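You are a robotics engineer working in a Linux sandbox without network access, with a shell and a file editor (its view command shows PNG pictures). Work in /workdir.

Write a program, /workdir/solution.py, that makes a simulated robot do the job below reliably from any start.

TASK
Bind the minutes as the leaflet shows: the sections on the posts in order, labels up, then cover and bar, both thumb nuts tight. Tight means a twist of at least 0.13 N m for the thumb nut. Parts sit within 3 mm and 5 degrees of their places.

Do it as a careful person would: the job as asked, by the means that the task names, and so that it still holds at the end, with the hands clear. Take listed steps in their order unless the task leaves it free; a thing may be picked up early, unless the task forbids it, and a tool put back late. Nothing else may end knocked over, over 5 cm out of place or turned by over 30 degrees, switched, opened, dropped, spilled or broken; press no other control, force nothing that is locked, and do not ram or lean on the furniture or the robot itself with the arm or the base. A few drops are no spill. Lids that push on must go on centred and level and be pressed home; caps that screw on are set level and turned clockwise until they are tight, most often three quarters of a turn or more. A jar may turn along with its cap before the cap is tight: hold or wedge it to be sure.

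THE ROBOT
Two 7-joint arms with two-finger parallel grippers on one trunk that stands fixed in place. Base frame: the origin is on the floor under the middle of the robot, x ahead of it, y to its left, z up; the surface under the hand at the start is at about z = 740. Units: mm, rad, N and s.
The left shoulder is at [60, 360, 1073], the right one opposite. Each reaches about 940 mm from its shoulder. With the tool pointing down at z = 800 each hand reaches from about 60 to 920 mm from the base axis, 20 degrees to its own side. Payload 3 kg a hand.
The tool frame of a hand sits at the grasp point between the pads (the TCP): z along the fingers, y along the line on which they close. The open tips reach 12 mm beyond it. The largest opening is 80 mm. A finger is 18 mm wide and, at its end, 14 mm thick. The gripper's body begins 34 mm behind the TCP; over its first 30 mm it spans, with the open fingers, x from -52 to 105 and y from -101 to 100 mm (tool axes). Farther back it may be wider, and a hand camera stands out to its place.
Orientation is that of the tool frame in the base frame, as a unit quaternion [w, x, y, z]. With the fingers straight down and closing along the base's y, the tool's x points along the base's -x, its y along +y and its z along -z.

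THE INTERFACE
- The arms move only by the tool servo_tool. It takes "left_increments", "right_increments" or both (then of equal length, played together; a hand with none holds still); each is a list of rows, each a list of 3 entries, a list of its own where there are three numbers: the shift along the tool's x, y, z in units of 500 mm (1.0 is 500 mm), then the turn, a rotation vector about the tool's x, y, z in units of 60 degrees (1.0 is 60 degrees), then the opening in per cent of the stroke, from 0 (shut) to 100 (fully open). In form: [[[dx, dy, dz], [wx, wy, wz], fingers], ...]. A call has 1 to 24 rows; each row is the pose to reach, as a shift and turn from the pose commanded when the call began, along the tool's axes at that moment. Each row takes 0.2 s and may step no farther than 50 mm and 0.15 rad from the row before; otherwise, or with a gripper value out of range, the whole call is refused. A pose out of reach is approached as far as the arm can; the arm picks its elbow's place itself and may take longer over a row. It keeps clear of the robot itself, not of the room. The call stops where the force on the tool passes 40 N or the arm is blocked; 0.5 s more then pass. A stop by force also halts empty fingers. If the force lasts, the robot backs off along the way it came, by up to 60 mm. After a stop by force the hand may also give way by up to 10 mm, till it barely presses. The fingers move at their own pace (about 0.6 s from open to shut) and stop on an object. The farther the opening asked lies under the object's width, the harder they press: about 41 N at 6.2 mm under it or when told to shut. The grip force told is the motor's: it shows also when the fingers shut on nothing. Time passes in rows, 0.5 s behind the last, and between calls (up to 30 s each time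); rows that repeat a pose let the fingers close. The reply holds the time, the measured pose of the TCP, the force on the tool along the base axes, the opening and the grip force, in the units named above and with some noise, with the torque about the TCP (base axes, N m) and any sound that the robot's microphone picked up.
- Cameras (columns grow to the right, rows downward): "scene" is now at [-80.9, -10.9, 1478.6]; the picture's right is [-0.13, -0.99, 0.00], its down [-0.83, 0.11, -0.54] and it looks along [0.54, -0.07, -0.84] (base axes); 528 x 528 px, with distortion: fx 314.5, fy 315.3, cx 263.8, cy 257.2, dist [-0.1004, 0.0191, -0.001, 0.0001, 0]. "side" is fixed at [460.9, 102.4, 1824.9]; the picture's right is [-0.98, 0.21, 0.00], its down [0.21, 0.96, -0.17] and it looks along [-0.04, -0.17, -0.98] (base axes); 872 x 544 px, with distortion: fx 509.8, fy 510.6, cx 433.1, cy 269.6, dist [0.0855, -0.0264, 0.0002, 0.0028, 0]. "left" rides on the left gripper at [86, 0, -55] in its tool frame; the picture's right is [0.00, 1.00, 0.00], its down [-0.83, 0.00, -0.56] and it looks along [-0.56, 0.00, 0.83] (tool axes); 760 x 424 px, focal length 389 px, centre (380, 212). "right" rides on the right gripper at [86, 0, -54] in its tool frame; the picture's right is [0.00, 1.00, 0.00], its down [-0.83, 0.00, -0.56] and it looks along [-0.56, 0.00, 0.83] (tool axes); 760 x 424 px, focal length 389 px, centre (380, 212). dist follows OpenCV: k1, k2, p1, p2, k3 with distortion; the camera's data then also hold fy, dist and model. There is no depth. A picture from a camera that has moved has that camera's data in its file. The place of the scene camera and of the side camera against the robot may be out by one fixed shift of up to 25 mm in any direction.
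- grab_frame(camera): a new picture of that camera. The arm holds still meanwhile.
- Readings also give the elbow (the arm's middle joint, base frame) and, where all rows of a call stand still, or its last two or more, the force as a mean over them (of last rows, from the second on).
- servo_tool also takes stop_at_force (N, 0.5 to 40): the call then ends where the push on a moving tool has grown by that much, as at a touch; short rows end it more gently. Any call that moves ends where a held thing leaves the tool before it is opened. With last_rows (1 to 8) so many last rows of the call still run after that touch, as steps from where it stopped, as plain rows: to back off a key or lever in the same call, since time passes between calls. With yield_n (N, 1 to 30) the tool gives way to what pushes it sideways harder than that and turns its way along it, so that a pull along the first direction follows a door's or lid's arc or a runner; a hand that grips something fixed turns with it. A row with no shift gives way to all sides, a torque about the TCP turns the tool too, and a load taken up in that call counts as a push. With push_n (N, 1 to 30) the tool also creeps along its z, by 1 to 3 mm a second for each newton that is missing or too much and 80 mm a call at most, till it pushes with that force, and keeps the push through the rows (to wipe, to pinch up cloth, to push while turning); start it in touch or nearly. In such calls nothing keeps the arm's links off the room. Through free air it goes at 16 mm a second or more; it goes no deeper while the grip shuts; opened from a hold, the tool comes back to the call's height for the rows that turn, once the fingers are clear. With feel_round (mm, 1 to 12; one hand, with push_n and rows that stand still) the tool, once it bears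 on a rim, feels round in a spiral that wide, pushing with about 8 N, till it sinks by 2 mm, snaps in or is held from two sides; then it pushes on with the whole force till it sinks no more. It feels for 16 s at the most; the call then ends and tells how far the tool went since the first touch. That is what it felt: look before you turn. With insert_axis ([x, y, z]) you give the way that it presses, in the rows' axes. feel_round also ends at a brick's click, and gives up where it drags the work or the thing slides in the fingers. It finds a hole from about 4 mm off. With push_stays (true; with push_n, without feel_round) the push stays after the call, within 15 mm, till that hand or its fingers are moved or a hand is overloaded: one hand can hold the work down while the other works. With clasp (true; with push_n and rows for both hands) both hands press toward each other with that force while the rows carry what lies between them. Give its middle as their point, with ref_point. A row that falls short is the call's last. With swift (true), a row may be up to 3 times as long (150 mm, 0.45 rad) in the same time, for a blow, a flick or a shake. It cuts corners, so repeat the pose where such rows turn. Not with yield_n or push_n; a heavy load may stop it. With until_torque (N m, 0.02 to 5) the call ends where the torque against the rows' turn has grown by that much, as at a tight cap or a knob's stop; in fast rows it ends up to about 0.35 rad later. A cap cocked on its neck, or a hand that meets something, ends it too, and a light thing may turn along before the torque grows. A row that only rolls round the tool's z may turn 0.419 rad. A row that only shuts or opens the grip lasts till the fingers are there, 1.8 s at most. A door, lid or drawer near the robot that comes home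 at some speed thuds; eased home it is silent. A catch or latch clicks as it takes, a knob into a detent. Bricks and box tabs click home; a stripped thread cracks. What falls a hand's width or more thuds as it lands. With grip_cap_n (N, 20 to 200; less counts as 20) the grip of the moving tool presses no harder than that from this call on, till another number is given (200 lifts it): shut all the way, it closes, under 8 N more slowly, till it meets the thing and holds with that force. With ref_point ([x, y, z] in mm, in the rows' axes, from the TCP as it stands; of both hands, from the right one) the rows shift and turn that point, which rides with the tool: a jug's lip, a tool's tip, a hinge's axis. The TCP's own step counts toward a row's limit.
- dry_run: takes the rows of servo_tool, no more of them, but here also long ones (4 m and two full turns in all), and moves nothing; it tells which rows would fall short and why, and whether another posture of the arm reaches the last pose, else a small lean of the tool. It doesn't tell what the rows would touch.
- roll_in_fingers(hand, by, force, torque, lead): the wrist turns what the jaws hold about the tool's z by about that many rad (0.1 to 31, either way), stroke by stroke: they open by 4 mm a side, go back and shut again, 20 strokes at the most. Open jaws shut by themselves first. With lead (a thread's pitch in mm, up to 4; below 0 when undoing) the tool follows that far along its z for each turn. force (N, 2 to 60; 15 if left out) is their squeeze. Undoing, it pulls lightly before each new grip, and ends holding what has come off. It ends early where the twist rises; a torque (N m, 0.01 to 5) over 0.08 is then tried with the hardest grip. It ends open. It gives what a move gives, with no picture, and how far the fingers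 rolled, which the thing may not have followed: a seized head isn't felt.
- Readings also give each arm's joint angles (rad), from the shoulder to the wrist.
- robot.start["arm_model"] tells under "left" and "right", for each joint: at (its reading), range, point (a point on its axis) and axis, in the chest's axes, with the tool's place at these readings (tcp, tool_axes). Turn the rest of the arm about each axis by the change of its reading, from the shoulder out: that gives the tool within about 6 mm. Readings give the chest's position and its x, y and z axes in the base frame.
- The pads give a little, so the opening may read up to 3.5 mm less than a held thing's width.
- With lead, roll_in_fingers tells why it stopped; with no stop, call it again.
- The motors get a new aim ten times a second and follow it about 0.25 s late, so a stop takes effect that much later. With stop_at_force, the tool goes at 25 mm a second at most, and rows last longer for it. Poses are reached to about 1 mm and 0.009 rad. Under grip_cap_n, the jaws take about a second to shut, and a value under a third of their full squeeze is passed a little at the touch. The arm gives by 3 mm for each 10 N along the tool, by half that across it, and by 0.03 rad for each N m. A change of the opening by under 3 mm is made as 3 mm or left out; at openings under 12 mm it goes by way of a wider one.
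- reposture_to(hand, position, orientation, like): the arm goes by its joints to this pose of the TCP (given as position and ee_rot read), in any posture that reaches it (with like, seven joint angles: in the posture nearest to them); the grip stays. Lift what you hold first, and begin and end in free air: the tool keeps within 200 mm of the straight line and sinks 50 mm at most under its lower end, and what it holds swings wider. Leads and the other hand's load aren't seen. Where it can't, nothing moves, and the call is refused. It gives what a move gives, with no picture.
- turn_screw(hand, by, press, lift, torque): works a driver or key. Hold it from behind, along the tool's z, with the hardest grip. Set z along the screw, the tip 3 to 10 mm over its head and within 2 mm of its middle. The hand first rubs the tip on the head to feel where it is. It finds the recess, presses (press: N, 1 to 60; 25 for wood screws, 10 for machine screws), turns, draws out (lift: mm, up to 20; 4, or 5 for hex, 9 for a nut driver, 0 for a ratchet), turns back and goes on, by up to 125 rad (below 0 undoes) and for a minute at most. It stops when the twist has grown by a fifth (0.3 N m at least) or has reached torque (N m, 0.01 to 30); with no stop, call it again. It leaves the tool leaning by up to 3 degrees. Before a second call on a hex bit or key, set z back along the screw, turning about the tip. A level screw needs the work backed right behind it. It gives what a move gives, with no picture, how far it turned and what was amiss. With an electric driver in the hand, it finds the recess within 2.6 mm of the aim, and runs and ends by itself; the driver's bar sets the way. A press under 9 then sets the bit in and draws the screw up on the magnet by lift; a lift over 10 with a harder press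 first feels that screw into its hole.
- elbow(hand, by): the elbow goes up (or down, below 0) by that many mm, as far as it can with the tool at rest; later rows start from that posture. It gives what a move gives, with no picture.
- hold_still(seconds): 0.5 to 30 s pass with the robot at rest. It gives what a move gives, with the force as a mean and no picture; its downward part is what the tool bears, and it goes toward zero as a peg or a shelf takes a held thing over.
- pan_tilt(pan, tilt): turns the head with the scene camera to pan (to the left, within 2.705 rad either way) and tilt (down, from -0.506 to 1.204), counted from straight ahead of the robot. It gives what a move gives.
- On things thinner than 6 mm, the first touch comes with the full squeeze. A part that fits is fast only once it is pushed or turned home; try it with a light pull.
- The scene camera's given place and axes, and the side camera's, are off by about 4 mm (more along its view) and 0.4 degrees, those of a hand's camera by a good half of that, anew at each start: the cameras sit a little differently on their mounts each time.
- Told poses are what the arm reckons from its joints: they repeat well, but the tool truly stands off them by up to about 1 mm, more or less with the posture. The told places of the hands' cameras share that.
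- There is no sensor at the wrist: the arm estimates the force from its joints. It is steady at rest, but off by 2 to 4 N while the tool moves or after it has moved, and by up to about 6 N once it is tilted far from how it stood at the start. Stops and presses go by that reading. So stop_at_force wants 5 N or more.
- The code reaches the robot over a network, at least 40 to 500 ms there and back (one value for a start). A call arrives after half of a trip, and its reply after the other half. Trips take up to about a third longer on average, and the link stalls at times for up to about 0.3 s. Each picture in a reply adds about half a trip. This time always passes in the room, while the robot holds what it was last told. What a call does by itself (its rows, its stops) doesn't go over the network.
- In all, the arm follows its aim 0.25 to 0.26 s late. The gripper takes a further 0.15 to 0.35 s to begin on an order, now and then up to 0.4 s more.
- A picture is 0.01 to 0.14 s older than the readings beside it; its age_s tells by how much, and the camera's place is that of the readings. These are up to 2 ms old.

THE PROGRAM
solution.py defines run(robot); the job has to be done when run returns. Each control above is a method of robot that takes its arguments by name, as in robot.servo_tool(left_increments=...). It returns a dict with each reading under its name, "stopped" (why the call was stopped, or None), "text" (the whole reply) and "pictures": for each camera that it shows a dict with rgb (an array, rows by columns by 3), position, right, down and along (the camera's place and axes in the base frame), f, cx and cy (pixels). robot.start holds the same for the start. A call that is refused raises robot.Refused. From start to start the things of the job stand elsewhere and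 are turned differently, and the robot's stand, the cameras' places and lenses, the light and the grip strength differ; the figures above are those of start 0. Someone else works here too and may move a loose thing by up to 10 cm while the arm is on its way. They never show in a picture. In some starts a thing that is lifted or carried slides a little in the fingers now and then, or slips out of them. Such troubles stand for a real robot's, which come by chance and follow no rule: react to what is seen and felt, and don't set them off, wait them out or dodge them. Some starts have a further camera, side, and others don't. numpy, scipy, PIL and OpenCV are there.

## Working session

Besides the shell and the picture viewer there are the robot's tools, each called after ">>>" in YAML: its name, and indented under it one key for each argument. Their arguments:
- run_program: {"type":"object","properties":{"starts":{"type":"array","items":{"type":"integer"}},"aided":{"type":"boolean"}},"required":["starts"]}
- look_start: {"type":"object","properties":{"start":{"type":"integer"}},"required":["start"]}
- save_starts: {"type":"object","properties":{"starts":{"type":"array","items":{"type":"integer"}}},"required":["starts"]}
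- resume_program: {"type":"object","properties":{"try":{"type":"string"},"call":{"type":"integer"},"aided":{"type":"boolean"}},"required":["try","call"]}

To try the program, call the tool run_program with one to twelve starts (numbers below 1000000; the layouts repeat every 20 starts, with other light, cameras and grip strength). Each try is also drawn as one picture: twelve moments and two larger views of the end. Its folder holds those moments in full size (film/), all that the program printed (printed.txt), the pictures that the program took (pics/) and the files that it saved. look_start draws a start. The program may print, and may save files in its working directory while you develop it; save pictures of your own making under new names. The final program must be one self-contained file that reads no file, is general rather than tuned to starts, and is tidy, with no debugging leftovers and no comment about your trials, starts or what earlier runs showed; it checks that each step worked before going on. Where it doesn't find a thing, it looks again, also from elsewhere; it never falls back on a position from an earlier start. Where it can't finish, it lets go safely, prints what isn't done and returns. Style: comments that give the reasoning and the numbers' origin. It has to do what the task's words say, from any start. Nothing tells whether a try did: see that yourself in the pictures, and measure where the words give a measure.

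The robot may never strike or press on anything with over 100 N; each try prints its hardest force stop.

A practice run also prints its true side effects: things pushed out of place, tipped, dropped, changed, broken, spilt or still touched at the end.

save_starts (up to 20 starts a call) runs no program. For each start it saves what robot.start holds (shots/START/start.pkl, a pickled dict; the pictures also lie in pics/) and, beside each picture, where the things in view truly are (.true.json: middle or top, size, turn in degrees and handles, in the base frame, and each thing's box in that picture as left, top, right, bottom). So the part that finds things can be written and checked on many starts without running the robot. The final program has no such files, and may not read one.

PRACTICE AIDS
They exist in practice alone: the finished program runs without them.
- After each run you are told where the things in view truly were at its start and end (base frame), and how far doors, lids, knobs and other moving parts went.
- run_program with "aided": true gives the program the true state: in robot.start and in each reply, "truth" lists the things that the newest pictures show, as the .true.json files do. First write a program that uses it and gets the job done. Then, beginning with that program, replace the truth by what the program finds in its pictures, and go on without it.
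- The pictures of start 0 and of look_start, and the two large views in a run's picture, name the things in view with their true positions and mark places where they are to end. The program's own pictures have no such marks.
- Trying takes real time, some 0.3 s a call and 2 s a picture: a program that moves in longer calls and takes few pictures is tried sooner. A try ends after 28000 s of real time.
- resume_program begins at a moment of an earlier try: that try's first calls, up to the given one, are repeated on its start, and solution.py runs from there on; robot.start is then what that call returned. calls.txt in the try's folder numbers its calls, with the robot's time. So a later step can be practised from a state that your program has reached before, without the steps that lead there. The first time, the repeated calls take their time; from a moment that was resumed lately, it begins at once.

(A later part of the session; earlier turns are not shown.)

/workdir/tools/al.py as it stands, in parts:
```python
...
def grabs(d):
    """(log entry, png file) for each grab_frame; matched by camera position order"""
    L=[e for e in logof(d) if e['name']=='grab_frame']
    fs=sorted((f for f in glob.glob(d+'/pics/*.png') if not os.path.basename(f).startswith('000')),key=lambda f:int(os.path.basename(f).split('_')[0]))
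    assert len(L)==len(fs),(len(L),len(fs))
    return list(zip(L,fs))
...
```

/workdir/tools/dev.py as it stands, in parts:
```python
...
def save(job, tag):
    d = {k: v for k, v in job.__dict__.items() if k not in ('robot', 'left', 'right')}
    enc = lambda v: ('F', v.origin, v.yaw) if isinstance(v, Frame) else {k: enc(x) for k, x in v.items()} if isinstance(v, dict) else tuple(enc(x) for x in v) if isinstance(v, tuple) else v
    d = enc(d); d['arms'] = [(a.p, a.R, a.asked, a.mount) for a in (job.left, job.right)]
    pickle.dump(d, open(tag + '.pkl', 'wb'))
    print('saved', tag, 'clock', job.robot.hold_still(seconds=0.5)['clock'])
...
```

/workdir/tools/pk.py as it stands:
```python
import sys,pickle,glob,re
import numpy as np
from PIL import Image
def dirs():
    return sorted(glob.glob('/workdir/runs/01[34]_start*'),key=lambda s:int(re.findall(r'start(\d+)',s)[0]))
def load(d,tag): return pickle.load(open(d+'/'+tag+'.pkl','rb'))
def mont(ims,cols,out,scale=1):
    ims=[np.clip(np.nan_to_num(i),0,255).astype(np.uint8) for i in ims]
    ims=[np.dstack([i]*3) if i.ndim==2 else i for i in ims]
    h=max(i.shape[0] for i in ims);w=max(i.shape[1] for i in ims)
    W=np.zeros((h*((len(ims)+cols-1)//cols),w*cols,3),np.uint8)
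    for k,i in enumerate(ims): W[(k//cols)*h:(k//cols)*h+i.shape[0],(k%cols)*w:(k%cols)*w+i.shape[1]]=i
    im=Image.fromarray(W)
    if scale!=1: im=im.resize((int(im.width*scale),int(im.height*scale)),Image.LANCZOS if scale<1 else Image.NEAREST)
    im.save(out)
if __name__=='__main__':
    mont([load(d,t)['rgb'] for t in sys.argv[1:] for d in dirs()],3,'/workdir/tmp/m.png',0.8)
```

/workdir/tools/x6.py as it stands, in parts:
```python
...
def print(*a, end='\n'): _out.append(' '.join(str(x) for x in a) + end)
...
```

```bash
cd /workdir && cat src/d_job.py
```

```text
# ---------------------------------------------------------------- the job

HIGH = 1120.0           # a hand at this height clears the leaflet, the tallest thing here
CARRY = 326.0           # over the board: a hanging sheet's foot is then 15 mm over the other tabs
LOW = 90.0              # over the board: fingertips and a held nut clear the posts and their nuts
ROOM = 300.0            # from the posts to the rack, for the tilted hand and its wrist
HOOK_TILT = 35.0        # steeper, a hole's rim slides off the post's flat top
SHEET_GRIP = 9.0        # from a sheet's edge in to the TCP: the whole pad is on it
NUT_GRIP = 2.5          # from a nut's top up to the TCP; the fingertips stay 4 mm over the board
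TIGHT = 0.13            # N m, as the task asks
FINGER, FINGER_TIP = (18.0, 14.0), 12.0     # a fingertip's width and thickness; its end beyond the TCP
ACROSS = rot(Z, -90) @ DOWN                 # fingers down, closing along x, camera on the left
# The hand as boxes in the tool frame: the fingertips (open by 40 mm), the fingers and the body.
HAND = np.array([[[-9, -34, -34], [9, 34, 12]], [[-14, -50, -99], [14, 50, -12]],
                 [[-52, -101, -300], [105, 101, -34]]])


def thickness_of(colour):
    return PLATE_T if colour == "navy" else SECTION_T


class Bench:
    """What is known of the things on the board, and how it is found out."""

    def __init__(self, robot):
        self.robot = robot
        self.left, self.right = Arm(robot, "left"), Arm(robot, "right")
        self.floor = BOARD_Z        # height of the board's top
        self.top = "navy"           # colour of the uppermost sheet on the posts
        self.stack = PLATE_T        # height of the sheets on the posts, with the back
        self.posts = None           # frame between the two tips; its y points to the spine
        self.home = None            # where that frame was at first
        self.rack = None            # frame on the board, in the slot nearest to the binder
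        self.slots = {}             # colour: (frame on the top edge, x of the tab), while in the rack
        self.rests = None           # frame on the bar's top while it lay on its rests
        self.bar = None             # the same frame, as long as the bar is loose
        self.nuts = []              # tops of the loose nuts
        self.nut_on = [False, False]

    def look_from(self, arm, eye, target, right=Y, height=0.0, **options):
        """A picture tells its own place, so it does no harm if the arm falls a little short."""
        arm.travel(*camera_pose(np.array(eye, float), target, right), height, exact=False, **options)
        return arm.look()

    def park(self, arm):
        side = 1.0 if arm is self.left else -1.0
        arm.travel(np.array([420.0, 430.0 * side, HIGH]), DOWN, HIGH)

    def board(self, x, y, z=0.0):
        """A point over the board, counted from the posts' first place."""
        return self.home.at(x, y, z - POST_H)

    # ------------------------------------------------------------ the binder

    def find_binder(self):
        """Finds the binder from high above, by the sheet on top."""
        near = np.array([480.0, 80.0]) if self.posts is None else self.posts.at(0, -60)[:2]
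        for x, y in near + [(0, 0), (0, -140), (120, -20), (-100, -20), (0, 140)]:
            view = self.look_from(self.left, [x - 100, y, self.floor + 480], [x, y, self.floor], height=HIGH)
            spine = find_spine(view, self.top, self.floor + self.stack)
            if spine is not None:
                self.posts = Frame(spine.at(0, -POST_TO_SPINE, POST_H - self.stack), spine.yaw)
                return
        raise Trouble("the binder is not in sight")

    def watch_pose(self):
        """From here the left camera looks along the holes of a tilted sheet, clear of the right hand."""
        return camera_pose(self.posts.at(0, 118, 130), self.posts.at(0, -12, 0), self.posts.R @ X)

    def feel_tips(self, P):
        """Steep views leave the height in doubt by 2 mm, so two fingertips rest on the posts' tips."""
        hand = self.left
        hand.asked = POST_GAP - FINGER[1]
        hand.travel(P.at(0, 0, FINGER_TIP + 8), P.R @ ACROSS, P.origin[2] + 45)
        hand.lift(-12, step=3.0, settle=2)
        height, touched = hand.p_now[2] - FINGER_TIP, hand.p_now[2] - hand.p[2] > 0.8
        hand.asked = 80.0
        hand.lift(40)
        return height if touched else None

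    def calibrate(self):
        """The left camera sits some mm off its told place, and the posts want half a mm. Seen from
        four sides, the two tips tell both where they are and where the camera is."""
        P, views = self.posts, []
        for p, R in ((P.at(15, 0, 45), P.R @ DOWN), (P.at(0, -15, 45), P.R @ ACROSS),
                     (P.at(-15, 0, 45), P.R @ rot(Z, -150) @ DOWN), self.watch_pose()):
            self.left.travel(p, R, P.origin[2] + (45 if views else 150), exact=False, settle=3)
            views.append(self.left.look())

        def tips_at(q):
            for view in views:
                view.set_mount(q[:6])
            return Frame(q[6:9], q[9]).points(PAIR)

        def miss(q, height, doubt):
            tips = tips_at(q)
            seen = np.ravel([view.project(tips) - at for view, at in zip(views, pixels)])
            # In units of what is to be expected: 0.5 px, and 2.5 mm and 0.004 rad for the mount.
            return np.r_[seen / 0.5, q[:3] / 2.5, q[3:6] / 0.004, (q[8] - height) / doubt]

        def solve(q, height, doubt):
            return least_squares(miss, q, x_scale="jac", loss="soft_l1", f_scale=2.0, args=(height, doubt))
        # The second round seeks the tips only where the first puts them; that mends a false find.
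        q = np.r_[self.left.mount, P.origin, P.yaw]
        for reach in (8.0, 3.0):
            tips = tips_at(q)
            pixels = [[find_tip(view, top, reach)[0] for top in tips] for view in views]
            fit = solve(q, P.origin[2], 2.0)
            q = fit.x
            print("calibration", q.round(3), np.abs(fit.fun).max().round(1))  # DBG
        height = self.feel_tips(Frame(q[6:9], q[9])) if np.abs(fit.fun).max() < 5 else None
        if height is None:
            return False
        q = solve(q, height, 0.15).x
        print("calibration", q.round(3))  # DBG
        self.left.mount, self.posts, self.floor = q[:6], Frame(q[6:9], q[9]), height - POST_H
        return True

    def see_posts(self, view, reach):
        """Follows the posts as the loose binder shifts. The tips' gap has to give their known height."""
        P = self.posts
        found = [find_tip(view, top, reach, P.R @ X) for top in P.points(PAIR)]
        pixels = np.array([pixel for pixel, _ in found])
        seen, turn = fit_pair(view, pixels, P.origin, P.R)
        print("posts", (seen - P.origin).round(1), round(turn, 2), [round(s, 2) for _, s in found])  # DBG
        if min(score for _, score in found) < 0.45 or abs(seen[2] - P.origin[2]) > 1.2 or abs(turn) > reach:
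            return False
        self.posts = Frame(view.on_plane(pixels, P.origin).mean(0), P.yaw + turn)
        return True

    def measure_posts(self, reach=5.0):
        """Measures the posts from the watching pose, and returns that picture."""
        for attempt, (x, y) in enumerate(((0, 118), (0, 70), (0, 118), (30, 90), (-30, 118))):
            if attempt in (2, 4):
                self.find_binder()
            P = self.posts
            view = self.look_from(self.left, P.at(x, y, 130), P.at(x, y - 130), P.R @ X, P.origin[2] + 45, settle=3)
            if self.see_posts(view, 12.0 if attempt else reach):
                return view
        raise Trouble("the posts are not in sight")

    # ------------------------------------------------------------ leaflet and rack

    def leaflet_foot(self):
        """The leaflet stands behind the board, whose far edge is 125 mm from the binder's middle."""
        return Frame(self.board(140, 0), self.home.yaw)

    def read_order(self):
        for x, y, z in ((-85, -50, 410), (-120, 20, 440), (-120, -120, 440), (-160, -50, 480)):
            view = self.look_from(self.left, self.board(x, y, z), self.board(295, y, 150), self.home.R @ Y,
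                                  self.floor + 300)
            order = read_leaflet(view, self.leaflet_foot())
            if order:
                return order
        raise Trouble("the leaflet could not be read")

    def read_rack(self):
        """Which colour stands in which slot. The cover is in the slot that shows no white pages."""
        guess = Frame(self.board(-15, -320, SECTION_HEIGHT), self.home.yaw)
        for x, y in ((-110, 200), (-60, 160), (-140, 240), (-25, 200), (-110, 100)):
            view = self.look_from(self.right, guess.at(x, y, 255), guess.at(5, y - 190), guess.R @ Y, HIGH)
            edges = find_edges(view, guess)
            if len(edges) < SECTIONS:
                continue
            first = edges[0]
            local = first.local([edge.origin for edge in edges])
            index = np.round(-local[:, 1] / SLOT_PITCH).astype(int)
            if np.abs(local[:, 1] + index * SLOT_PITCH).max() > 8 or index[-1] > SECTIONS:
                continue
            middle = np.median(local[:, 0])
            edges = [Frame(first.at(middle, y), first.yaw) for y in local[:, 1]]
            colours, tabs = zip(*(face_and_tab(view, edge) for edge in edges))
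            gaps = hue_gaps(*np.transpose(colours))[:, :SECTIONS]
            which, names = linear_sum_assignment(np.nan_to_num(gaps, nan=180.0) ** 2)
            print("rack", edges[0].origin, first.yaw, gaps[which, names].round(), np.array(tabs))  # DBG
            if gaps[which, names].max() < 40:
                self.slots = {list(HUES)[n]: (edges[k], tabs[k]) for k, n in zip(which, names)}
                free = min(set(range(SECTIONS + 1)) - set(index))
                self.slots["navy"] = Frame(first.at(middle, -free * SLOT_PITCH, 2), first.yaw), None
                self.rack = Frame(first.at(middle, 0, -SECTION_HEIGHT), first.yaw)
                return
        raise Trouble("the sections in the rack could not be told apart")

    # ------------------------------------------------------------ bar and nuts

    def survey_left(self):
        """Views of the board's left part, where the bar and the nuts lie; each from a new place."""
        self.left.asked = 80.0
        for x, y, z in ((-15, 150, 430), (40, 220, 380), (40, 60, 380), (-60, 220, 400), (-60, -40, 430)):
            yield self.look_from(self.left, self.board(x - 70, y, z), self.board(x, y), self.home.R @ Y,
                                 self.floor + 200)

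    def look_close(self, point, R):
        """A picture from 50 mm short of a grip. Parts and posts are all measured from this offset,
        so what is left of the camera's error is the same for both and drops out."""
        self.left.travel(point + R @ [-20, 0, -50], R, self.floor + LOW, settle=3)
        return self.left.look()

    def find_bar(self):
        """The bar is the strip with two dark holes; the board's edge can look like it, but has none."""
        for view in self.survey_left():
            for z in (BAR_TOP, self.stack + BAR_T):
                for strip in find_bars(view, self.floor + z):
                    holes = [find_hole(view, hole, 4.0) for hole in strip.points(PAIR)]
                    print("strip", strip.origin, strip.yaw, [round(s, 2) for _, s in holes])  # DBG
                    if min(score for _, score in holes) > 0.4:
                        self.bar = strip
                        return view
        raise Trouble("the bar is not in sight")

    def find_nuts(self):
        """Seeks the loose nuts; one that has fallen may lie on the binder."""
        self.nuts = []
        for view in self.survey_left():
            for top in find_nuts(view, self.floor + NUT_H):
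                raised = view.on_plane(view.project(top), top + self.stack * Z)
                x, y, _ = self.posts.local(raised)
                if abs(x) < PLATE[0] / 2 and -HOLE_TO_EDGE < y < POST_TO_SPINE:
                    top = raised
                known = self.nuts + [tip for tip, on in zip(self.posts.points(PAIR), self.nut_on) if on]
                if all(np.linalg.norm((top - other)[:2]) > 1.5 * NUT_R for other in known):
                    self.nuts.append(top)
            if len(self.nuts) >= self.nut_on.count(False):
                return
        if not self.nuts:
            raise Trouble("no loose thumb nut is in sight")

    def see_nut(self, view, guess):
        """The top of the nut near `guess`, or None. Its size in the picture tells whether it lies
        lower, beside the board, or higher, on the bar."""
        top = min(find_nuts(view, guess[2]) or [guess], key=lambda top: np.linalg.norm(top - guess))
        top, score = fit_nut(view, top, 6.0)
        for dz in (-BOARD_T, BAR_T) if score < 0.55 else ():
            other, other_score = fit_nut(view, view.on_plane(view.project(top), guess + dz * Z), 2.0)
            if other_score > score + 0.08:
                top, score = other, other_score
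        print("nut", top - guess, round(score, 2))  # DBG
        return top if score > 0.3 and np.linalg.norm(top - guess) < 20 else None

    def obstacles(self, others):
        """Points on top of what stands on and behind the board, with the nuts at `others`."""
        def grid(xs, ys, z):
            return [[x, y, z] for x in np.arange(xs[0], xs[1] + 1, 4.0) for y in np.arange(ys[0], ys[1] + 1, 4.0)]
        points = [self.posts.points(grid((-108, 108), (-138, 14), self.stack - POST_H))]
        points += [circle(tip + 4 * Z, NUT_R) if on else circle(tip, POST_R)
                   for tip, on in zip(self.posts.points(PAIR), self.nut_on)]
        points += [circle(top, NUT_R) for top in others]
        points += [self.rests.points(grid((x - 6, x + 6), (-30, 30), -BAR_T)) for x in (-65, 65)]
        if self.bar is not None:
            points.append(self.bar.points(grid((-90, 90), (-10, 10), 0)))
        page = [[0.7 * (z + BOARD_T), y, z] for y in range(-400, 401, 20) for z in range(0, 260, 10)]
        return np.vstack(points + [self.leaflet_foot().points(page)])

    def nut_grips(self, top, others):
        """Orientations of the hand for gripping a nut, the roomiest and plainest first."""
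        points, ranked = self.obstacles(others), []
        points = points[points[:, 2] > top[2] - NUT_H + 2]      # not what it lies on
        for yaw in range(-165, 16, 15):
            for lean in (0, -8, 8, -15, 15):
                R = self.home.R @ rot(Z, yaw) @ DOWN @ rot(Y, lean)
                q = (points - top - NUT_GRIP * Z) @ R
                room = min(np.maximum(low - q, q - high).max(1).min() for low, high in HAND)
                ranked.append((min(room, 12.0) - 0.25 * abs(lean) - 0.01 * abs(yaw), R))
        return [R for _, R in sorted(ranked, key=lambda entry: -entry[0])]
```

```bash
cd /workdir && cat src/f_sheets.py
```

```text
class Sheets(Bench):
    """Taking the sheets from the rack and threading them on the posts."""

    def make_room(self):
        """The back lies loose. Two fingertips push it by its posts, away from the rack, as far as
        the hand needs or the bar's rests allow."""
        for _ in range(3):
            P, hand, way = self.posts, self.left, self.rack.R @ Y
            distance = min(ROOM - self.rack.local(P.origin)[1], (self.rests.origin - P.origin) @ way - 48)
            if distance < 20:
                return
            low, touch = self.stack - POST_H + FINGER_TIP + 8, FINGER[0] / 2 + POST_R
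            hand.asked = POST_GAP - FINGER[1]
            hand.travel(P.at(0, -touch - 8, low), P.R @ ACROSS, P.origin[2] + 45)
            hand.go(P.origin + (distance - touch) * way + low * Z, self.rack.R @ ACROSS, step=8.0)
            self.posts = Frame(hand.p + touch * way - low * Z, self.rack.yaw)
            hand.follow([(hand.p - 8 * way, hand.R), (hand.p - 8 * way + 80 * Z, hand.R)])
            hand.asked = 80.0
            self.measure_posts(8.0)

    def take_from_slot(self, colour):
        """Takes a sheet by its top edge, beside the tab. Returns the x of that grip, or None."""
        hand, (edge, tab) = self.right, self.slots[colour]
        hand.asked = 80.0
        for x, reach_x, reach_y in ((-100, 0, 10), (-60, 110, 14)):
            view = self.look_from(hand, edge.at(x, 0, 255), edge.at(5), edge.R @ Y, self.floor + CARRY)
            seen, score = find_edge(view, edge, reach_x, reach_y, colour == "navy")
            print("edge", edge.local(seen.origin).round(1), round(score, 2))  # DBG
            if score > 0.4:
                break
        else:
            return None
        clear = (TAB_WIDTH + FINGER[0]) / 2 + 6
        grip = 0.0 if tab is None or abs(tab) > clear else tab - np.sign(tab or 1) * clear
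        hand.asked = 22.0                       # the open fingers then fit between the neighbours
        hand.travel(seen.at(grip, 0, 35), seen.R @ DOWN, self.floor + CARRY)
        hand.go(seen.at(grip, 0, -SHEET_GRIP), step=15.0, settle=1)
        if not hand.grip(thickness_of(colour)):
            hand.release(22.0)
            hand.lift(50)
            return None
        hand.go(np.r_[hand.p[:2], self.floor + CARRY], step=25.0)
        return grip

    def see_holes(self, view, mouth, axes, thickness, reach):
        """The middle between the held sheet's holes, on its underside, and the sheet's turn."""
        top = mouth + thickness * axes[:, 2]
        found = [find_hole(view, top + axes @ p, reach, axes=axes) for p in PAIR]
        middle, turn = fit_pair(view, np.array([pixel for pixel, _ in found]), top, axes)
        score = min(score for _, score in found)
        print("holes", self.posts.local(middle - thickness * axes[:, 2]).round(1), (middle - top).round(1), round(turn, 2), round(score, 2), self.right.force)  # DBG
        if score < 0.4 or np.linalg.norm(middle - top) > 2 * reach:
            return None, 0.0
        return middle - thickness * axes[:, 2], turn

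    def hook(self, grip, thickness):
        """Sets the holes of the held sheet on the tips, guided by the left camera."""
        P, hand = self.posts, self.right
        axes = P.R @ rot(X, -HOOK_TILT)             # of the sheet: along the spine, to it, its normal
        R = P.R @ rot(X, 90 - HOOK_TILT) @ DOWN
        lever = axes @ [grip, SHEET_GRIP - HOLE_TO_EDGE, thickness / 2]     # from the holes to the hand
        if hand.p[2] > self.floor + CARRY - 10:
            hand.go(np.r_[P.at(grip, -170)[:2], hand.p[2]])
        hand.go(P.at(0, -35, 45) + lever, R)
        # At the first stop the tips still show beside the sheet, in case the binder has moved.
        for k, (y, z) in enumerate(((-8, 20), (1, 4), (1, 4), (1, 4))):
            aim = P.at(0, y, z)
            hand.go(aim + lever, R, step=12.0, settle=3)
            view = self.left.look()
            mouth, turn = self.see_holes(view, aim, axes, thickness, 5.0 if k else 14.0)
            if mouth is None or (k == 0 and not self.see_posts(view, 2.0)):
                return False
            level = rot(axes[:, 2], -turn if abs(turn) > 0.3 else 0.0)
            lever, R = level @ (hand.p - mouth), level @ R
            if k and abs(P.local(mouth)[0]) < 1.0 and abs(turn) < 0.6:
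                break
        # Down till the rim rests on the tips, then toward the hand till it drops over them.
        hand.follow([(P.at(0, 1, -4.4) + lever, R), (P.at(0, -3.1, -5.4) + lever, R)], step=1.5, settle=1)
        mouth, _ = self.see_holes(self.left.look(), P.at(0, -1.8, -2.9), axes, thickness, 3.0)
        # Seated, the tips stand about 3 mm into the holes; with no tip under it the sheet is at 6.
        return mouth is not None and 0.5 < (P.origin - mouth) @ axes[:, 2] < 5.3

    def lower(self):
        """Opens the fingers and lets the sheet's far edge down on the lower one. The sheet turns on
        the tips till it is flat enough to slide down the posts; then the finger is drawn away."""
        P, hand = self.posts, self.right
        hand.holding = False
        hand.play([(hand.p, hand.R)] * 8, np.linspace(8, 80, 8))
        x = P.local(hand.p)[0]

        def pose(y, z):
            # The edge rests 15 mm from the fingertip. The hand steepens as it sinks, to stay off the board.
            R = P.R @ rot(X, 90 - np.interp(z, (-27, 11, 40), (55, 46, 38))) @ DOWN
            return P.at(x, y, z) + R @ [0, 41, 3], R
        last = self.stack - POST_H + 23             # the finger's corner hangs 20 mm under that point
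        way = [pose(-np.interp(z, (-27, 11, 21, 40), (139.5, 137.5, 136.5, 131)), z)
               for z in np.linspace(40, last, 8)]
        hand.follow(way + [pose(-160, last)], step=4.0, turn=0.03)
        hand.follow([(hand.p + 70 * Z, hand.R), (np.r_[P.at(x, -330)[:2], self.floor + CARRY], P.R @ DOWN)])

    def press_down(self, height):
        """Two fingertips between the posts push down a sheet that has caught on them."""
        P, hand = self.posts, self.left
        hand.asked = 30.0
        hand.travel(P.at(0, 0, FINGER_TIP + 10), P.R @ ACROSS, P.origin[2] + 45)
        hand.go(P.at(0, 0, FINGER_TIP + height - POST_H + 1), step=5.0, stop_at_force=8)
        hand.go(P.at(0, 0, 60))
        hand.asked = 80.0

    def is_threaded(self, colour):
        height = self.stack + thickness_of(colour)
        for attempt in range(2):
            if attempt:
                self.press_down(height)
            self.left.travel(*self.watch_pose(), self.posts.origin[2] + 45, settle=3)
            view = self.left.look()
            if self.see_posts(view, 7.0):
                if lies_flat(view, Frame(self.posts.at(0, 0, height - POST_H), self.posts.yaw), colour):
                    return True
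            elif not attempt:
                self.top, below = colour, self.top
                self.measure_posts()
                self.top = below
        return False

    def bind(self, colour):
        hand, grip = self.right, None
        for _ in range(8):
            try:
                if not hand.holding:
                    self.make_room()
                    self.left.travel(*self.watch_pose(), 0.0, settle=3)
                    grip = self.take_from_slot(colour)
                    if grip is None:
                        raise Trouble(f"the {colour} sheet is not in its slot")
                if self.hook(grip, thickness_of(colour)):
                    self.lower()
                    if self.is_threaded(colour):
                        self.top, self.stack = colour, self.stack + thickness_of(colour)
                        del self.slots[colour]
                        return
                else:
                    print("HOOK FAILED")  # DBG
                    hand.lift(45, step=12.0)
                    hand.go(hand.p + self.posts.R @ [0, -50, 40])
                    self.measure_posts()
            except Dropped:
                print("DROPPED")  # DBG
        raise Trouble(f"the {colour} sheet did not go on the posts")

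    def push_home(self):
        """Two fingertips push the filled binder by its spine, back to where it lay."""
        P, hand, way = self.posts, self.left, self.home.R @ Y
        distance, touch = self.home.local(P.origin)[1], POST_TO_SPINE - 2 + FINGER[0] / 2
        if distance > 10:
            hand.travel(P.at(0, touch + 10, -16), P.R @ ACROSS, P.origin[2] + 45)
            hand.go(P.origin + (touch - distance) * way - 16 * Z, self.home.R @ ACROSS, step=8.0)
            self.posts = Frame(hand.p - touch * way + 16 * Z, self.home.yaw)
            hand.follow([(hand.p + 8 * way, hand.R), (hand.p + 8 * way + 80 * Z, hand.R)])
        self.measure_posts(8.0)
```

```bash
cd /workdir && cat src/g_nuts.py src/z_run.py tools/dev.py tools/x6.py tools/al.py tools/lg.py
```

```text
class Job(Sheets):
    """The bar and the nuts, and the whole job in its order."""

    def set_down(self, spot):
        """Puts what the left hand holds down, with the TCP at `spot`."""
        hand = self.left
        hand.travel(spot + 12 * Z, hand.R, self.floor + LOW)
        hand.lift(-11.5, step=4.0, settle=1, stop_at_force=10)
        hand.release(hand.opening + 16)
        hand.lift(40)

    def sink_on_posts(self, touch):
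        """Lowers the held part by 4.6 mm from `touch`, where it meets the tips' level. If it bears
        on a tip instead, it feels round for the hole. Returns whether it is on."""
        hand = self.left
        hand.go(touch + 3 * Z, step=8.0, settle=2, stop_at_force=12)
        hand.go(touch - 4.6 * Z, step=1.0, settle=1, stop_at_force=12)
        print("sunk", hand.p_now - touch, hand.force)  # DBG
        if hand.p_now[2] > touch[2] - 2:
            hand.play([(hand.p, hand.R)] * 2, push_n=8, feel_round=4)
            hand.sync()
            print("felt", hand.p_now - touch, hand.reply["text"][-300:])  # DBG
        return hand.p_now[2] < touch[2] - 2

    # ------------------------------------------------------------ bar

    def see_pair(self, view, guess, find, reach):
        """The frame between two holes or tips that lie level at the height of `guess`, or None."""
        found = [find(view, point, reach) for point in guess.points(PAIR)]
        a, b = view.on_plane(np.array([pixel for pixel, _ in found]), guess.origin)
        print("pair", guess.local((a + b) / 2).round(1), round(np.linalg.norm(b - a), 1), [round(s, 2) for _, s in found])  # DBG
        if min(score for _, score in found) < 0.4 or abs(np.linalg.norm(b - a) - POST_GAP) > 1.5:
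            return None
        return Frame((a + b) / 2, np.degrees(np.arctan2(*(b - a)[1::-1])))

    def pick_bar(self):
        """Takes the bar between its holes. Returns the TCP's place in the bar's frame, or None."""
        hand = self.left
        hand.asked = BAR[1] + 14
        B = self.see_pair(self.look_close(self.bar.origin, self.bar.R @ DOWN), self.bar, find_hole, 5.0)
        if B is None:
            return None
        hand.go(B.at(0, 0, 20), B.R @ DOWN)
        hand.go(B.at(0, 0, 4.5), step=8.0, settle=3, stop_at_force=10)
        if not hand.grip(BAR[1]):
            hand.release(BAR[1] + 14)
            return None
        grip = B.local(hand.p_now) * [1, 0, 1]          # the closing fingers centre the bar
        hand.lift(70, step=15.0)
        return grip

    def lay_bar(self):
        hand = self.left
        for attempt in range(6):
            if attempt:
                self.find_bar()
                self.measure_posts()
            close = self.look_close(self.posts.origin, self.posts.R @ DOWN)
            self.posts = P = self.see_pair(close, self.posts, find_tip, 3.0) or self.posts
            try:
                grip = self.pick_bar()
                if grip is None:
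                    continue
                touch = P.at(*grip) + BAR_T * Z
                hand.travel(touch + 20 * Z, P.R @ DOWN, self.floor + LOW)
                if not self.sink_on_posts(touch):
                    self.set_down(self.rests.at(*grip))
                    continue
                hand.release(BAR[1] + 16)
                hand.lift(50)
            except Dropped:
                print("DROPPED")  # DBG
            hand.asked = 80.0
            if self.bar_is_on():
                self.bar = None
                return
        raise Trouble("the bar did not go on the posts")

    def bar_is_on(self):
        view = self.measure_posts()
        strips = find_bars(view, self.floor + self.stack + BAR_T)
        return any(np.linalg.norm(self.posts.local(strip.origin)[:2]) < 5
                   and abs(strip.yaw - self.posts.yaw) < 4 for strip in strips)

    # ------------------------------------------------------------ nuts

    def pick_nut(self, top):
        """Takes a loose nut. Returns the way from its top to the TCP, or None."""
        hand, others = self.left, [other for other in self.nuts if other is not top]
        R = next((R for R in self.nut_grips(top, others)[:25] if hand.reaches(top, R)), None)
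        if R is None:
            raise Trouble("a thumb nut lies out of reach")
        hand.asked = 2 * NUT_R + 16
        top = self.see_nut(self.look_close(top, R), top)
        if top is None:
            return None
        hand.go(top + 20 * Z)
        hand.go(top + NUT_GRIP * Z, step=8.0, settle=3, stop_at_force=10)
        if not hand.grip(2 * NUT_R):
            hand.release(2 * NUT_R + 16)
            return None
        grip = hand.p_now - top
        grip -= R[:, 1] * (grip @ R[:, 1])              # the closing fingers centre the nut
        print("nut grip", hand.opening, grip, hand.reply["left_grasp_force"])  # DBG
        self.nuts = others
        hand.go(np.r_[hand.p[:2], self.floor + LOW], step=15.0)
        return grip

    def put_nut_aside(self, grip):
        """Sets the held nut down on the free board beyond the bar."""
        spots = [self.rests.at(x, y, NUT_H - BAR_TOP) for y in (100, 150) for x in (0, -65, 65)]
        spot = next(s for s in spots if all(np.linalg.norm(s - top) > 60 for top in self.nuts))
        self.set_down(spot + grip)
        self.nuts.append(spot)

    def clear_nuts(self):
        """Moves nuts out of the back's way and from beside the bar's middle."""
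        for _ in range(8):
            in_way = [top for top, (x, y, _) in zip(self.nuts, self.rests.local(self.nuts))
                      if (abs(x) < 135 and y < 0) or np.hypot(x, y) < 55]
            if not in_way:
                return
            try:
                grip = self.pick_nut(in_way[0])
                if grip is not None:
                    self.put_nut_aside(grip)
                    continue
            except Dropped:
                print("DROPPED")  # DBG
            self.find_nuts()
        raise Trouble("a thumb nut could not be moved out of the way")

    def set_nut(self, end):
        """Sets a nut on one post, where it sinks by 4.5 mm to the thread's start. Returns that tip."""
        hand = self.left
        for attempt in range(6):
            if attempt:
                self.measure_posts()
            if attempt or not self.nuts:
                self.find_nuts()
            try:
                grip = self.pick_nut(self.nuts[0])
                if grip is None:
                    continue
                tip = self.posts.points(PAIR)[end]
                view = self.look_close(tip, hand.R)
                pixel, score = find_tip(view, tip, 4.0)
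                print("tip", view.on_plane(pixel, tip) - tip, round(score, 2))  # DBG
                tip = view.on_plane(pixel, tip)
                if score > 0.4 and not hand.go(tip + grip + (NUT_H + 12) * Z):
                    if self.sink_on_posts(tip + grip + NUT_H * Z):
                        hand.release(2 * NUT_R + 14)
                        self.nut_on[end] = True
                        return tip
                self.put_nut_aside(grip)
            except Dropped:
                print("DROPPED")  # DBG
        raise Trouble("a thumb nut did not go on its post")

    def stroke(self, axis):
        """One clockwise stroke of 240 degrees, about the nut's place `axis`. Returns the twist at
        its end, or None if no nut was between the fingers."""
        hand = self.left

        def roll(*yaws):
            return hand.follow([(hand.p, self.home.R @ rot(Z, yaw) @ DOWN) for yaw in yaws], turn=0.4, settle=1)
        if roll(-70, 50):
            return None
        # At 32 N the pads slip on the knurl at about 0.3 N m: well tight, and safe for the thread.
        hand.fingers(0.0, grip_cap_n=32)
        if abs(hand.opening - 2 * NUT_R) > 4 or hand.go(axis) or roll(-70, -190):
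            return None
        # The torque reading has an offset, so the twist is what vanishes when the fingers open.
        held, gripped = hand.reply["left_moment"][2], abs(hand.opening - 2 * NUT_R) < 4
        hand.fingers(2 * NUT_R + 14)
        print("%.2f" % (held - hand.reply["left_moment"][2]), end=" ")  # DBG
        return held - hand.reply["left_moment"][2] if gripped else None

    def screw_down(self, end, tip):
        """The thread takes about seven turns. The nut is tight once two strokes in a row end with
        more than the twist asked for."""
        hand, firm = self.left, 0
        above = (self.stack + BAR_T + NUT_H + 4.5 - POST_H) * Z     # the pads hold the nut all the way down
        hand.go(tip + above, self.home.R @ rot(Z, -70) @ DOWN, step=5.0)
        for _ in range(20):
            twist = self.stroke(tip + above)
            if twist is None:
                hand.release(2 * NUT_R + 24)
                self.leave_nut()
                tip = self.see_set_nut(end)
                hand.asked = 2 * NUT_R + 14
                hand.travel(tip + above, self.home.R @ rot(Z, -70) @ DOWN, self.floor + LOW, step=15.0)
            firm = firm + 1 if twist is not None and twist > TIGHT + 0.02 else 0
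            if firm == 2:
                self.leave_nut()
                return
        raise Trouble("a thumb nut did not get tight")

    def leave_nut(self):
        hand = self.left
        hand.follow([(hand.p + 50 * Z, hand.R), (hand.p + 50 * Z, self.home.R @ ACROSS)], grip_cap_n=200)

    def see_set_nut(self, end):
        """Finds the binder anew, then the nut on one of its posts. Returns that post's tip."""
        self.find_binder()
        tip = self.posts.points(PAIR)[end]
        top = tip + 6 * Z                               # halfway between a loose nut's top and a tight one's
        view = self.look_from(self.left, top + 150 * Z, top, self.posts.R @ Y, self.floor + 200, settle=3)
        seen, score = fit_nut(view, top, 12.0)
        if score < 0.25:
            raise Trouble("a thumb nut is not on its post")
        self.posts = Frame(self.posts.origin + seen - top, self.posts.yaw)
        return tip + seen - top

    # ------------------------------------------------------------ all of it

    def prepare(self):
        self.park(self.right)
        self.left.fingers(80.0)
        for _ in range(3):
            self.find_binder()
            if self.calibrate():
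                break
        else:
            raise Trouble("the posts could not be measured")
        self.home = self.posts
        order = self.read_order()
        print(order)  # DBG
        self.find_bar()
        self.rests = self.bar
        self.find_nuts()
        self.clear_nuts()
        self.read_rack()
        self.measure_posts()
        return order

    def steps(self):
        """Does the job, and yields the name of each step when it is done."""
        for colour in self.prepare():
            print("---", colour)  # DBG
            self.bind(colour)
        yield "the sections"
        self.bind("navy")
        self.park(self.right)
        self.push_home()
        yield "the cover"
        self.lay_bar()
        yield "the bar"
        for end, name in enumerate(("the first thumb nut", "the second thumb nut")):
            self.screw_down(end, self.set_nut(end))
            yield name

    def clear_hands(self):
        """Sets down what is still held where the hand is, opens, and moves both hands away."""
        for hand in (self.left, self.right):
            try:
                if hand.holding:
                    hand.go(np.r_[hand.p[:2], self.floor + FINGER_TIP], step=10.0, stop_at_force=6)
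            except Dropped:
                pass
            hand.release(min(hand.opening + 16, 80.0))
            self.park(hand)


def run(robot):
    job = Job(robot)
    left = ["the sections", "the cover", "the bar", "the first thumb nut", "the second thumb nut"]
    try:
        for step in job.steps():
            left.remove(step)
        print("The minutes are bound and both thumb nuts are tight.")
    except (Trouble, robot.Refused) as why:
        print(f"Stopped: {why}. Not done: {', '.join(left)}.")
    finally:
        try:
            job.clear_hands()
        except (Trouble, robot.Refused) as why:
            print(f"The hands may not be clear: {why}.")


import pickle, traceback
def save(job, tag):
    d = {k: v for k, v in job.__dict__.items() if k not in ('robot', 'left', 'right')}
    enc = lambda v: ('F', v.origin, v.yaw) if isinstance(v, Frame) else {k: enc(x) for k, x in v.items()} if isinstance(v, dict) else tuple(enc(x) for x in v) if isinstance(v, tuple) else v
    d = enc(d); d['arms'] = [(a.p, a.R, a.asked, a.mount) for a in (job.left, job.right)]
    pickle.dump(d, open(tag + '.pkl', 'wb'))
    print('saved', tag, 'clock', job.robot.hold_still(seconds=0.5)['clock'])
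def restore(robot, path):
    job = Job(robot); d = pickle.load(open(path, 'rb'))
    dec = lambda v: (Frame(v[1], v[2]) if len(v) == 3 and isinstance(v[0], str) and v[0] == 'F' else tuple(dec(x) for x in v)) if isinstance(v, tuple) else {k: dec(x) for k, x in v.items()} if isinstance(v, dict) else v
    for a, s in zip((job.left, job.right), d.pop('arms')): a.p, a.R, a.asked, a.mount = s
    job.__dict__.update(dec(d)); return job
def T(arm, name):
    return [(t['centre'], t.get('yaw'), t.get('tilt'), t.get('foot_top_z')) for t in arm.reply.get('truth', []) if name in t['name']]
np.set_printoptions(precision=2, suppress=True, linewidth=200)
class Logged:
    def __init__(s, robot): s._r = robot; s.log = []; s.start = robot.start; s.Refused = robot.Refused; s.n = 0
    def __getattr__(s, name):
        f = getattr(s._r, name)
        def g(**kw):
            r = f(**kw); s.n += 1
            fr = traceback.extract_stack()[:-1]
            where = [x.name for x in fr if x.name not in ('play', 'follow', 'go', 'travel', 'run', 'do', '<module>', 'lift', 'fingers', 'look')][-2:]
            s.log.append(dict(n=s.n, name=name, where=where, kw={k: v for k, v in kw.items() if 'incr' not in k}, reply={k: v for k, v in r.items() if k not in ('pictures',)}))
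            if r.get('stopped') or 'sound' in r.get('text', '') or 'heard' in r.get('text', ''): print('!!', s.n, where[-1], str(r.get('stopped'))[:90], [l for l in r['text'].split('\n') if 'sound' in l or 'heard' in l])
            return r
        return g
    def dump(s): pickle.dump(s.log, open('log.pkl', 'wb'))
import builtins
_out = []
def print(*a, end='\n'): _out.append(' '.join(str(x) for x in a) + end)
def run(robot):
    robot = Logged(robot); job = Job(robot)
    try:
        for s in job.steps(): print('STEP', s, robot.n)
        print('DONE')
        job.left.asked = 80.; job.left.travel(*job.watch_pose(), job.floor + 120); job.left.look()
    except Exception as e:
        print('FAILED at call', robot.n, traceback.format_exc()[-300:])
    try: save(job, 'end')
    except Exception as e: builtins.print(e)
    try: job.clear_hands()
    except Exception as e: print('clear', repr(e))
    robot.dump()
    open('out.txt', 'w').write(''.join(_out)); builtins.print(''.join(_out)[-300:])
import sys,glob; sys.path.insert(0,'/workdir/tools')
from pk import *
for _f in sorted(glob.glob('/workdir/src/[a-y]_*.py')): exec(compile(open(_f).read(),_f,'exec'))
np.set_printoptions(precision=2,suppress=True,linewidth=200)
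import json
from PIL import Image
def lp(f,mount=np.zeros(6)):
    f=f.replace('.png',''); j=json.load(open(f+'.json')); j['rgb']=np.array(Image.open(f+'.png').convert('RGB')); return View(j,mount)
def overlay(v,uv,pts,half=(20,25),k=6):
    u,w=np.round(uv).astype(int)
    im=cv2.resize(np.pad(v.rgb,((80,80),(80,80),(0,0)))[w+80-half[1]:w+80+half[1],u+80-half[0]:u+80+half[0]],None,fx=k,fy=k,interpolation=cv2.INTER_NEAREST)
    for q in pts: cv2.circle(im,tuple(np.round((q-[u-half[0],w-half[1]]+.5)*k).astype(int).tolist()),1,(0,255,255),-1)
    return im
def tipline(v,top,uv):
    body=np.vstack([circle(top,POST_TOP_R),circle(top-POST_CHAMFER*Z,POST_R),circle(top-8*Z,POST_R)])
    return outline(v,body,40)[0]+uv-v.project(top)
import pickle,os
def logof(d): return pickle.load(open(d+'/log.pkl','rb'))
def grabs(d):
    """(log entry, png file) for each grab_frame; matched by camera position order"""
    L=[e for e in logof(d) if e['name']=='grab_frame']
    fs=sorted((f for f in glob.glob(d+'/pics/*.png') if not os.path.basename(f).startswith('000')),key=lambda f:int(os.path.basename(f).split('_')[0]))
    assert len(L)==len(fs),(len(L),len(fs))
    return list(zip(L,fs))
def truth(e,name): return [t for t in e['reply'].get('truth',[]) if name in t['name']]
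import sys,pickle,numpy as np
d=sys.argv[1]; a,b=int(sys.argv[2]),int(sys.argv[3]); side=sys.argv[4]; names=sys.argv[5:]
for e in pickle.load(open(d+'/log.pkl','rb')):
    if a<=e['n']<=b:
        r=e['reply']
        t=[(x['name'].split()[-1][:4],[int(v) for v in x['centre']],x.get('yaw'),x.get('tilt')) for x in r.get('truth',[]) if any(n in x['name'] for n in names) and 'centre' in x]
        print(e['n'],e['name'][:5],e['where'][-1],r.get('clock'),r.get(side+'_position'),r.get(side+'_force'),r.get(side+'_opening'),str(r.get('stopped') or '')[:40],*t)
```

```bash
cd /workdir && cat tools/t17.py && ls runs | tail -30 && nproc && python tools/t17.py 2>&1 | tail -60
```

```text
import sys; sys.path.insert(0,'tools')
from al import *
order=['orange','purple','blue','green','yellow','red','navy']
for d in sorted(glob.glob('runs/02[46]_start*')):
    st=pickle.load(open(d+'/end.pkl','rb')); mount=st['arms'][0][3]; fl=st['floor']
    for e,f in grabs(d):
        w=e['where']
        if 'survey_left' in w:
            v=lp(f,mount); t=truth(e,'clamp bar')
            if 0: continue
            o=[(np.round(s.origin[:2]-t[0]['centre'][:2]).tolist(),[round(find_hole(v,h,4.0)[1],2) for h in s.points(PAIR)]) for s in find_bars(v,fl+16)]
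            print(d[5:],'bar',o[:1],[x for x in o if abs(x[0][0])+abs(x[0][1])>10][:2],'nuts',[round(fit_nut(v,n,2)[1],2) for n in find_nuts(v,fl+14)])
        if w==['pick_nut','look_close']:
            v=lp(f,mount); c=e['reply']['truth']; 
            ns=find_nuts(v,fl+14)
            if not ns: print('NO NUT',f); continue
            n=min(ns,key=lambda n:np.linalg.norm(n-v.position))
            print('   close',[round(fit_nut(v,v.on_plane(v.project(n),n+dz*Z),2)[1],2) for dz in (0,-9,-4,4,9)])
        if 'measure_posts' in w:
            v=lp(f,mount); t=truth(e,'binder back')[0]; P=Frame([t['centre'][0],t['centre'][1]+62,fl+50],t['yaw']+90)
            on=[x for x in e['reply']['truth'] if ('section' in x['name'] or 'cover' in x['name']) and x['tilt']<10]
            if len(on)!=7: continue
            px=np.array([find_tip(v,top,4.0,P.R@X)[0] for top in P.points(PAIR)]); a,b=v.on_plane(px,P.origin); P=Frame((a+b)/2,np.degrees(np.arctan2(*(b-a)[1::-1])))
            print(lies_flat(v,Frame(P.at(0,0,-14),P.yaw),'navy'))
019_start0
020_start0
021_start0
022_start0
023_start3
024_start3
024_start4
025_start0
026_start10
026_start11
026_start12
026_start13
026_start14
026_start5
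026_start6
026_start7
026_start8
026_start9
027_start20
027_start21
027_start22
027_start23
027_start24
027_start25
027_start26
027_start27
027_start28
027_start29
027_start30
027_start31
2
024_start3 bar [([-2.0, 1.0], [0.77, 0.74])] [] nuts [np.float64(0.75), np.float64(0.73)]
024_start3 bar [([-2.0, 1.0], [0.75, 0.71])] [] nuts [np.float64(0.75), np.float64(0.72)]
   close [np.float64(0.75), np.float64(0.48), np.float64(0.58), np.float64(0.81), np.float64(0.61)]
flat [-0.08  0.16] 0.64 0.57
False
flat [-0.08  0.16] 0.65 0.71
True
flat [-0.08  0.16] 0.65 0.57
False
   close [np.float64(0.65), np.float64(0.42), np.float64(0.52), np.float64(0.68), np.float64(0.52)]
   close [np.float64(0.66), np.float64(0.43), np.float64(0.53), np.float64(0.67), np.float64(0.52)]
024_start4 bar [([-0.0, 0.0], [0.77, 0.74])] [([-219.0, -258.0], [0.15, 0.15])] nuts [np.float64(0.7), np.float64(0.77)]
024_start4 bar [([-0.0, 0.0], [0.78, 0.75])] [([-219.0, -258.0], [0.2, 0.16])] nuts [np.float64(0.7), np.float64(0.77)]
   close [np.float64(0.67), np.float64(0.44), np.float64(0.56), np.float64(0.69), np.float64(0.52)]
   close [np.float64(0.69), np.float64(0.42), np.float64(0.53), np.float64(0.72), np.float64(0.5)]
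flat [-0.1   0.17] 0.64 0.71
True
flat [-0.11  0.2 ] 0.72 0.86
True
flat [-0.11  0.2 ] 0.74 0.43
False
   close [np.float64(0.65), np.float64(0.43), np.float64(0.53), np.float64(0.67), np.float64(0.48)]
   close [np.float64(0.64), np.float64(0.43), np.float64(0.52), np.float64(0.66), np.float64(0.48)]
026_start10 bar [([-2.0, -1.0], [0.77, 0.74])] [([-217.0, -272.0], [0.43, 0.37])] nuts [np.float64(0.73), np.float64(0.72)]
026_start10 bar [([-2.0, -0.0], [0.77, 0.75])] [] nuts [np.float64(0.73), np.float64(0.72)]
   close [np.float64(0.68), np.float64(0.45), np.float64(0.55), np.float64(0.73), np.float64(0.57)]
026_start11 bar [([0.0, -2.0], [0.79, 0.74])] [] nuts [np.float64(0.71), np.float64(0.73)]
026_start11 bar [([0.0, -2.0], [0.75, 0.75])] [] nuts [np.float64(0.71), np.float64(0.73)]
026_start12 bar [([0.0, -1.0], [0.78, 0.79])] [] nuts [np.float64(0.7), np.float64(0.8)]
026_start12 bar [([0.0, -1.0], [0.77, 0.76])] [] nuts [np.float64(0.69), np.float64(0.79)]
   close [np.float64(0.63), np.float64(0.41), np.float64(0.51), np.float64(0.65), np.float64(0.49)]
026_start14 bar [([-1.0, -0.0], [0.7, 0.69])] [] nuts [np.float64(0.65), np.float64(0.66)]
026_start14 bar [([-1.0, 0.0], [0.7, 0.7])] [] nuts [np.float64(0.66), np.float64(0.66)]
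   close [np.float64(0.64), np.float64(0.43), np.float64(0.53), np.float64(0.7), np.float64(0.58)]
026_start5 bar [([0.0, 0.0], [0.76, 0.73])] [] nuts [np.float64(0.74), np.float64(0.8)]
026_start5 bar [([0.0, 0.0], [0.76, 0.73])] [] nuts [np.float64(0.75), np.float64(0.8)]
   close [np.float64(0.71), np.float64(0.46), np.float64(0.56), np.float64(0.73), np.float64(0.52)]
   close [np.float64(0.61), np.float64(0.42), np.float64(0.52), np.float64(0.62), np.float64(0.47)]
flat [-0.    0.13] 0.63 0.57
False
flat [-0.07  0.23] 0.81 1.0
True
flat [-0.08  0.24] 0.79 1.0
True
   close [np.float64(0.62), np.float64(0.42), np.float64(0.52), np.float64(0.61), np.float64(0.44)]
026_start6 bar [([0.0, -1.0], [0.77, 0.75])] [([-217.0, 156.0], [0.28, 0.27])] nuts [np.float64(0.71), np.float64(0.73)]
026_start6 bar [([0.0, -1.0], [0.73, 0.75])] [([-216.0, 155.0], [0.3, 0.32])] nuts [np.float64(0.71), np.float64(0.73)]
   close [np.float64(0.63), np.float64(0.43), np.float64(0.53), np.float64(0.67), np.float64(0.48)]
026_start7 bar [([1.0, 1.0], [0.78, 0.74])] [([-218.0, -257.0], [0.21, 0.17])] nuts [np.float64(0.7), np.float64(0.72)]
026_start7 bar [([1.0, 1.0], [0.78, 0.73])] [([-218.0, -257.0], [0.19, 0.19])] nuts [np.float64(0.7), np.float64(0.72)]
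   close [np.float64(0.68), np.float64(0.46), np.float64(0.57), np.float64(0.71), np.float64(0.55)]
026_start8 bar [([-1.0, 0.0], [0.78, 0.71])] [] nuts [np.float64(0.68), np.float64(0.7)]
026_start8 bar [([-0.0, 1.0], [0.78, 0.75])] [] nuts [np.float64(0.68), np.float64(0.7)]
026_start9 bar [([-2.0, 2.0], [0.73, 0.74])] [] nuts [np.float64(0.64), np.float64(0.67)]
026_start9 bar [([-1.0, 2.0], [0.72, 0.74])] [] nuts [np.float64(0.64), np.float64(0.67)]
   close [np.float64(0.69), np.float64(0.45), np.float64(0.56), np.float64(0.75), np.float64(0.63)]
026_start9 bar [([-2.0, 2.0], [0.73, 0.73])] [] nuts [np.float64(0.64), np.float64(0.67)]
   close [np.float64(0.61), np.float64(0.42), np.float64(0.51), np.float64(0.66), np.float64(0.51)]
   close [np.float64(0.63), np.float64(0.43), np.float64(0.52), np.float64(0.67), np.float64(0.54)]
```

```bash
cd /workdir && cat > tools/t18.py <<'EOF'
import sys; sys.path.insert(0,'tools')
from al import *
ims=[]
for d in ['runs/024_start3','runs/024_start4','runs/026_start5']:
    st=pickle.load(open(d+'/end.pkl','rb')); mount=st['arms'][0][3]; fl=st['floor']
    k=0
    for e,f in grabs(d):
        w=e['where']
        if 'measure_posts' in w:
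            on=[x for x in e['reply']['truth'] if ('section' in x['name'] or 'cover' in x['name']) and x['tilt']<10]
            if len(on) in (6,7) and k<2:
                if len(on)==6 and k==1: continue
                ims.append(np.array(Image.open(f).convert('RGB'))); k+=1
print(len(ims))
Image.fromarray(np.vstack([np.hstack(ims[i:i+2]) for i in range(0,len(ims)-1,2)])).save('tmp/a.png')
EOF
python tools/t18.py
```

```text
6
```

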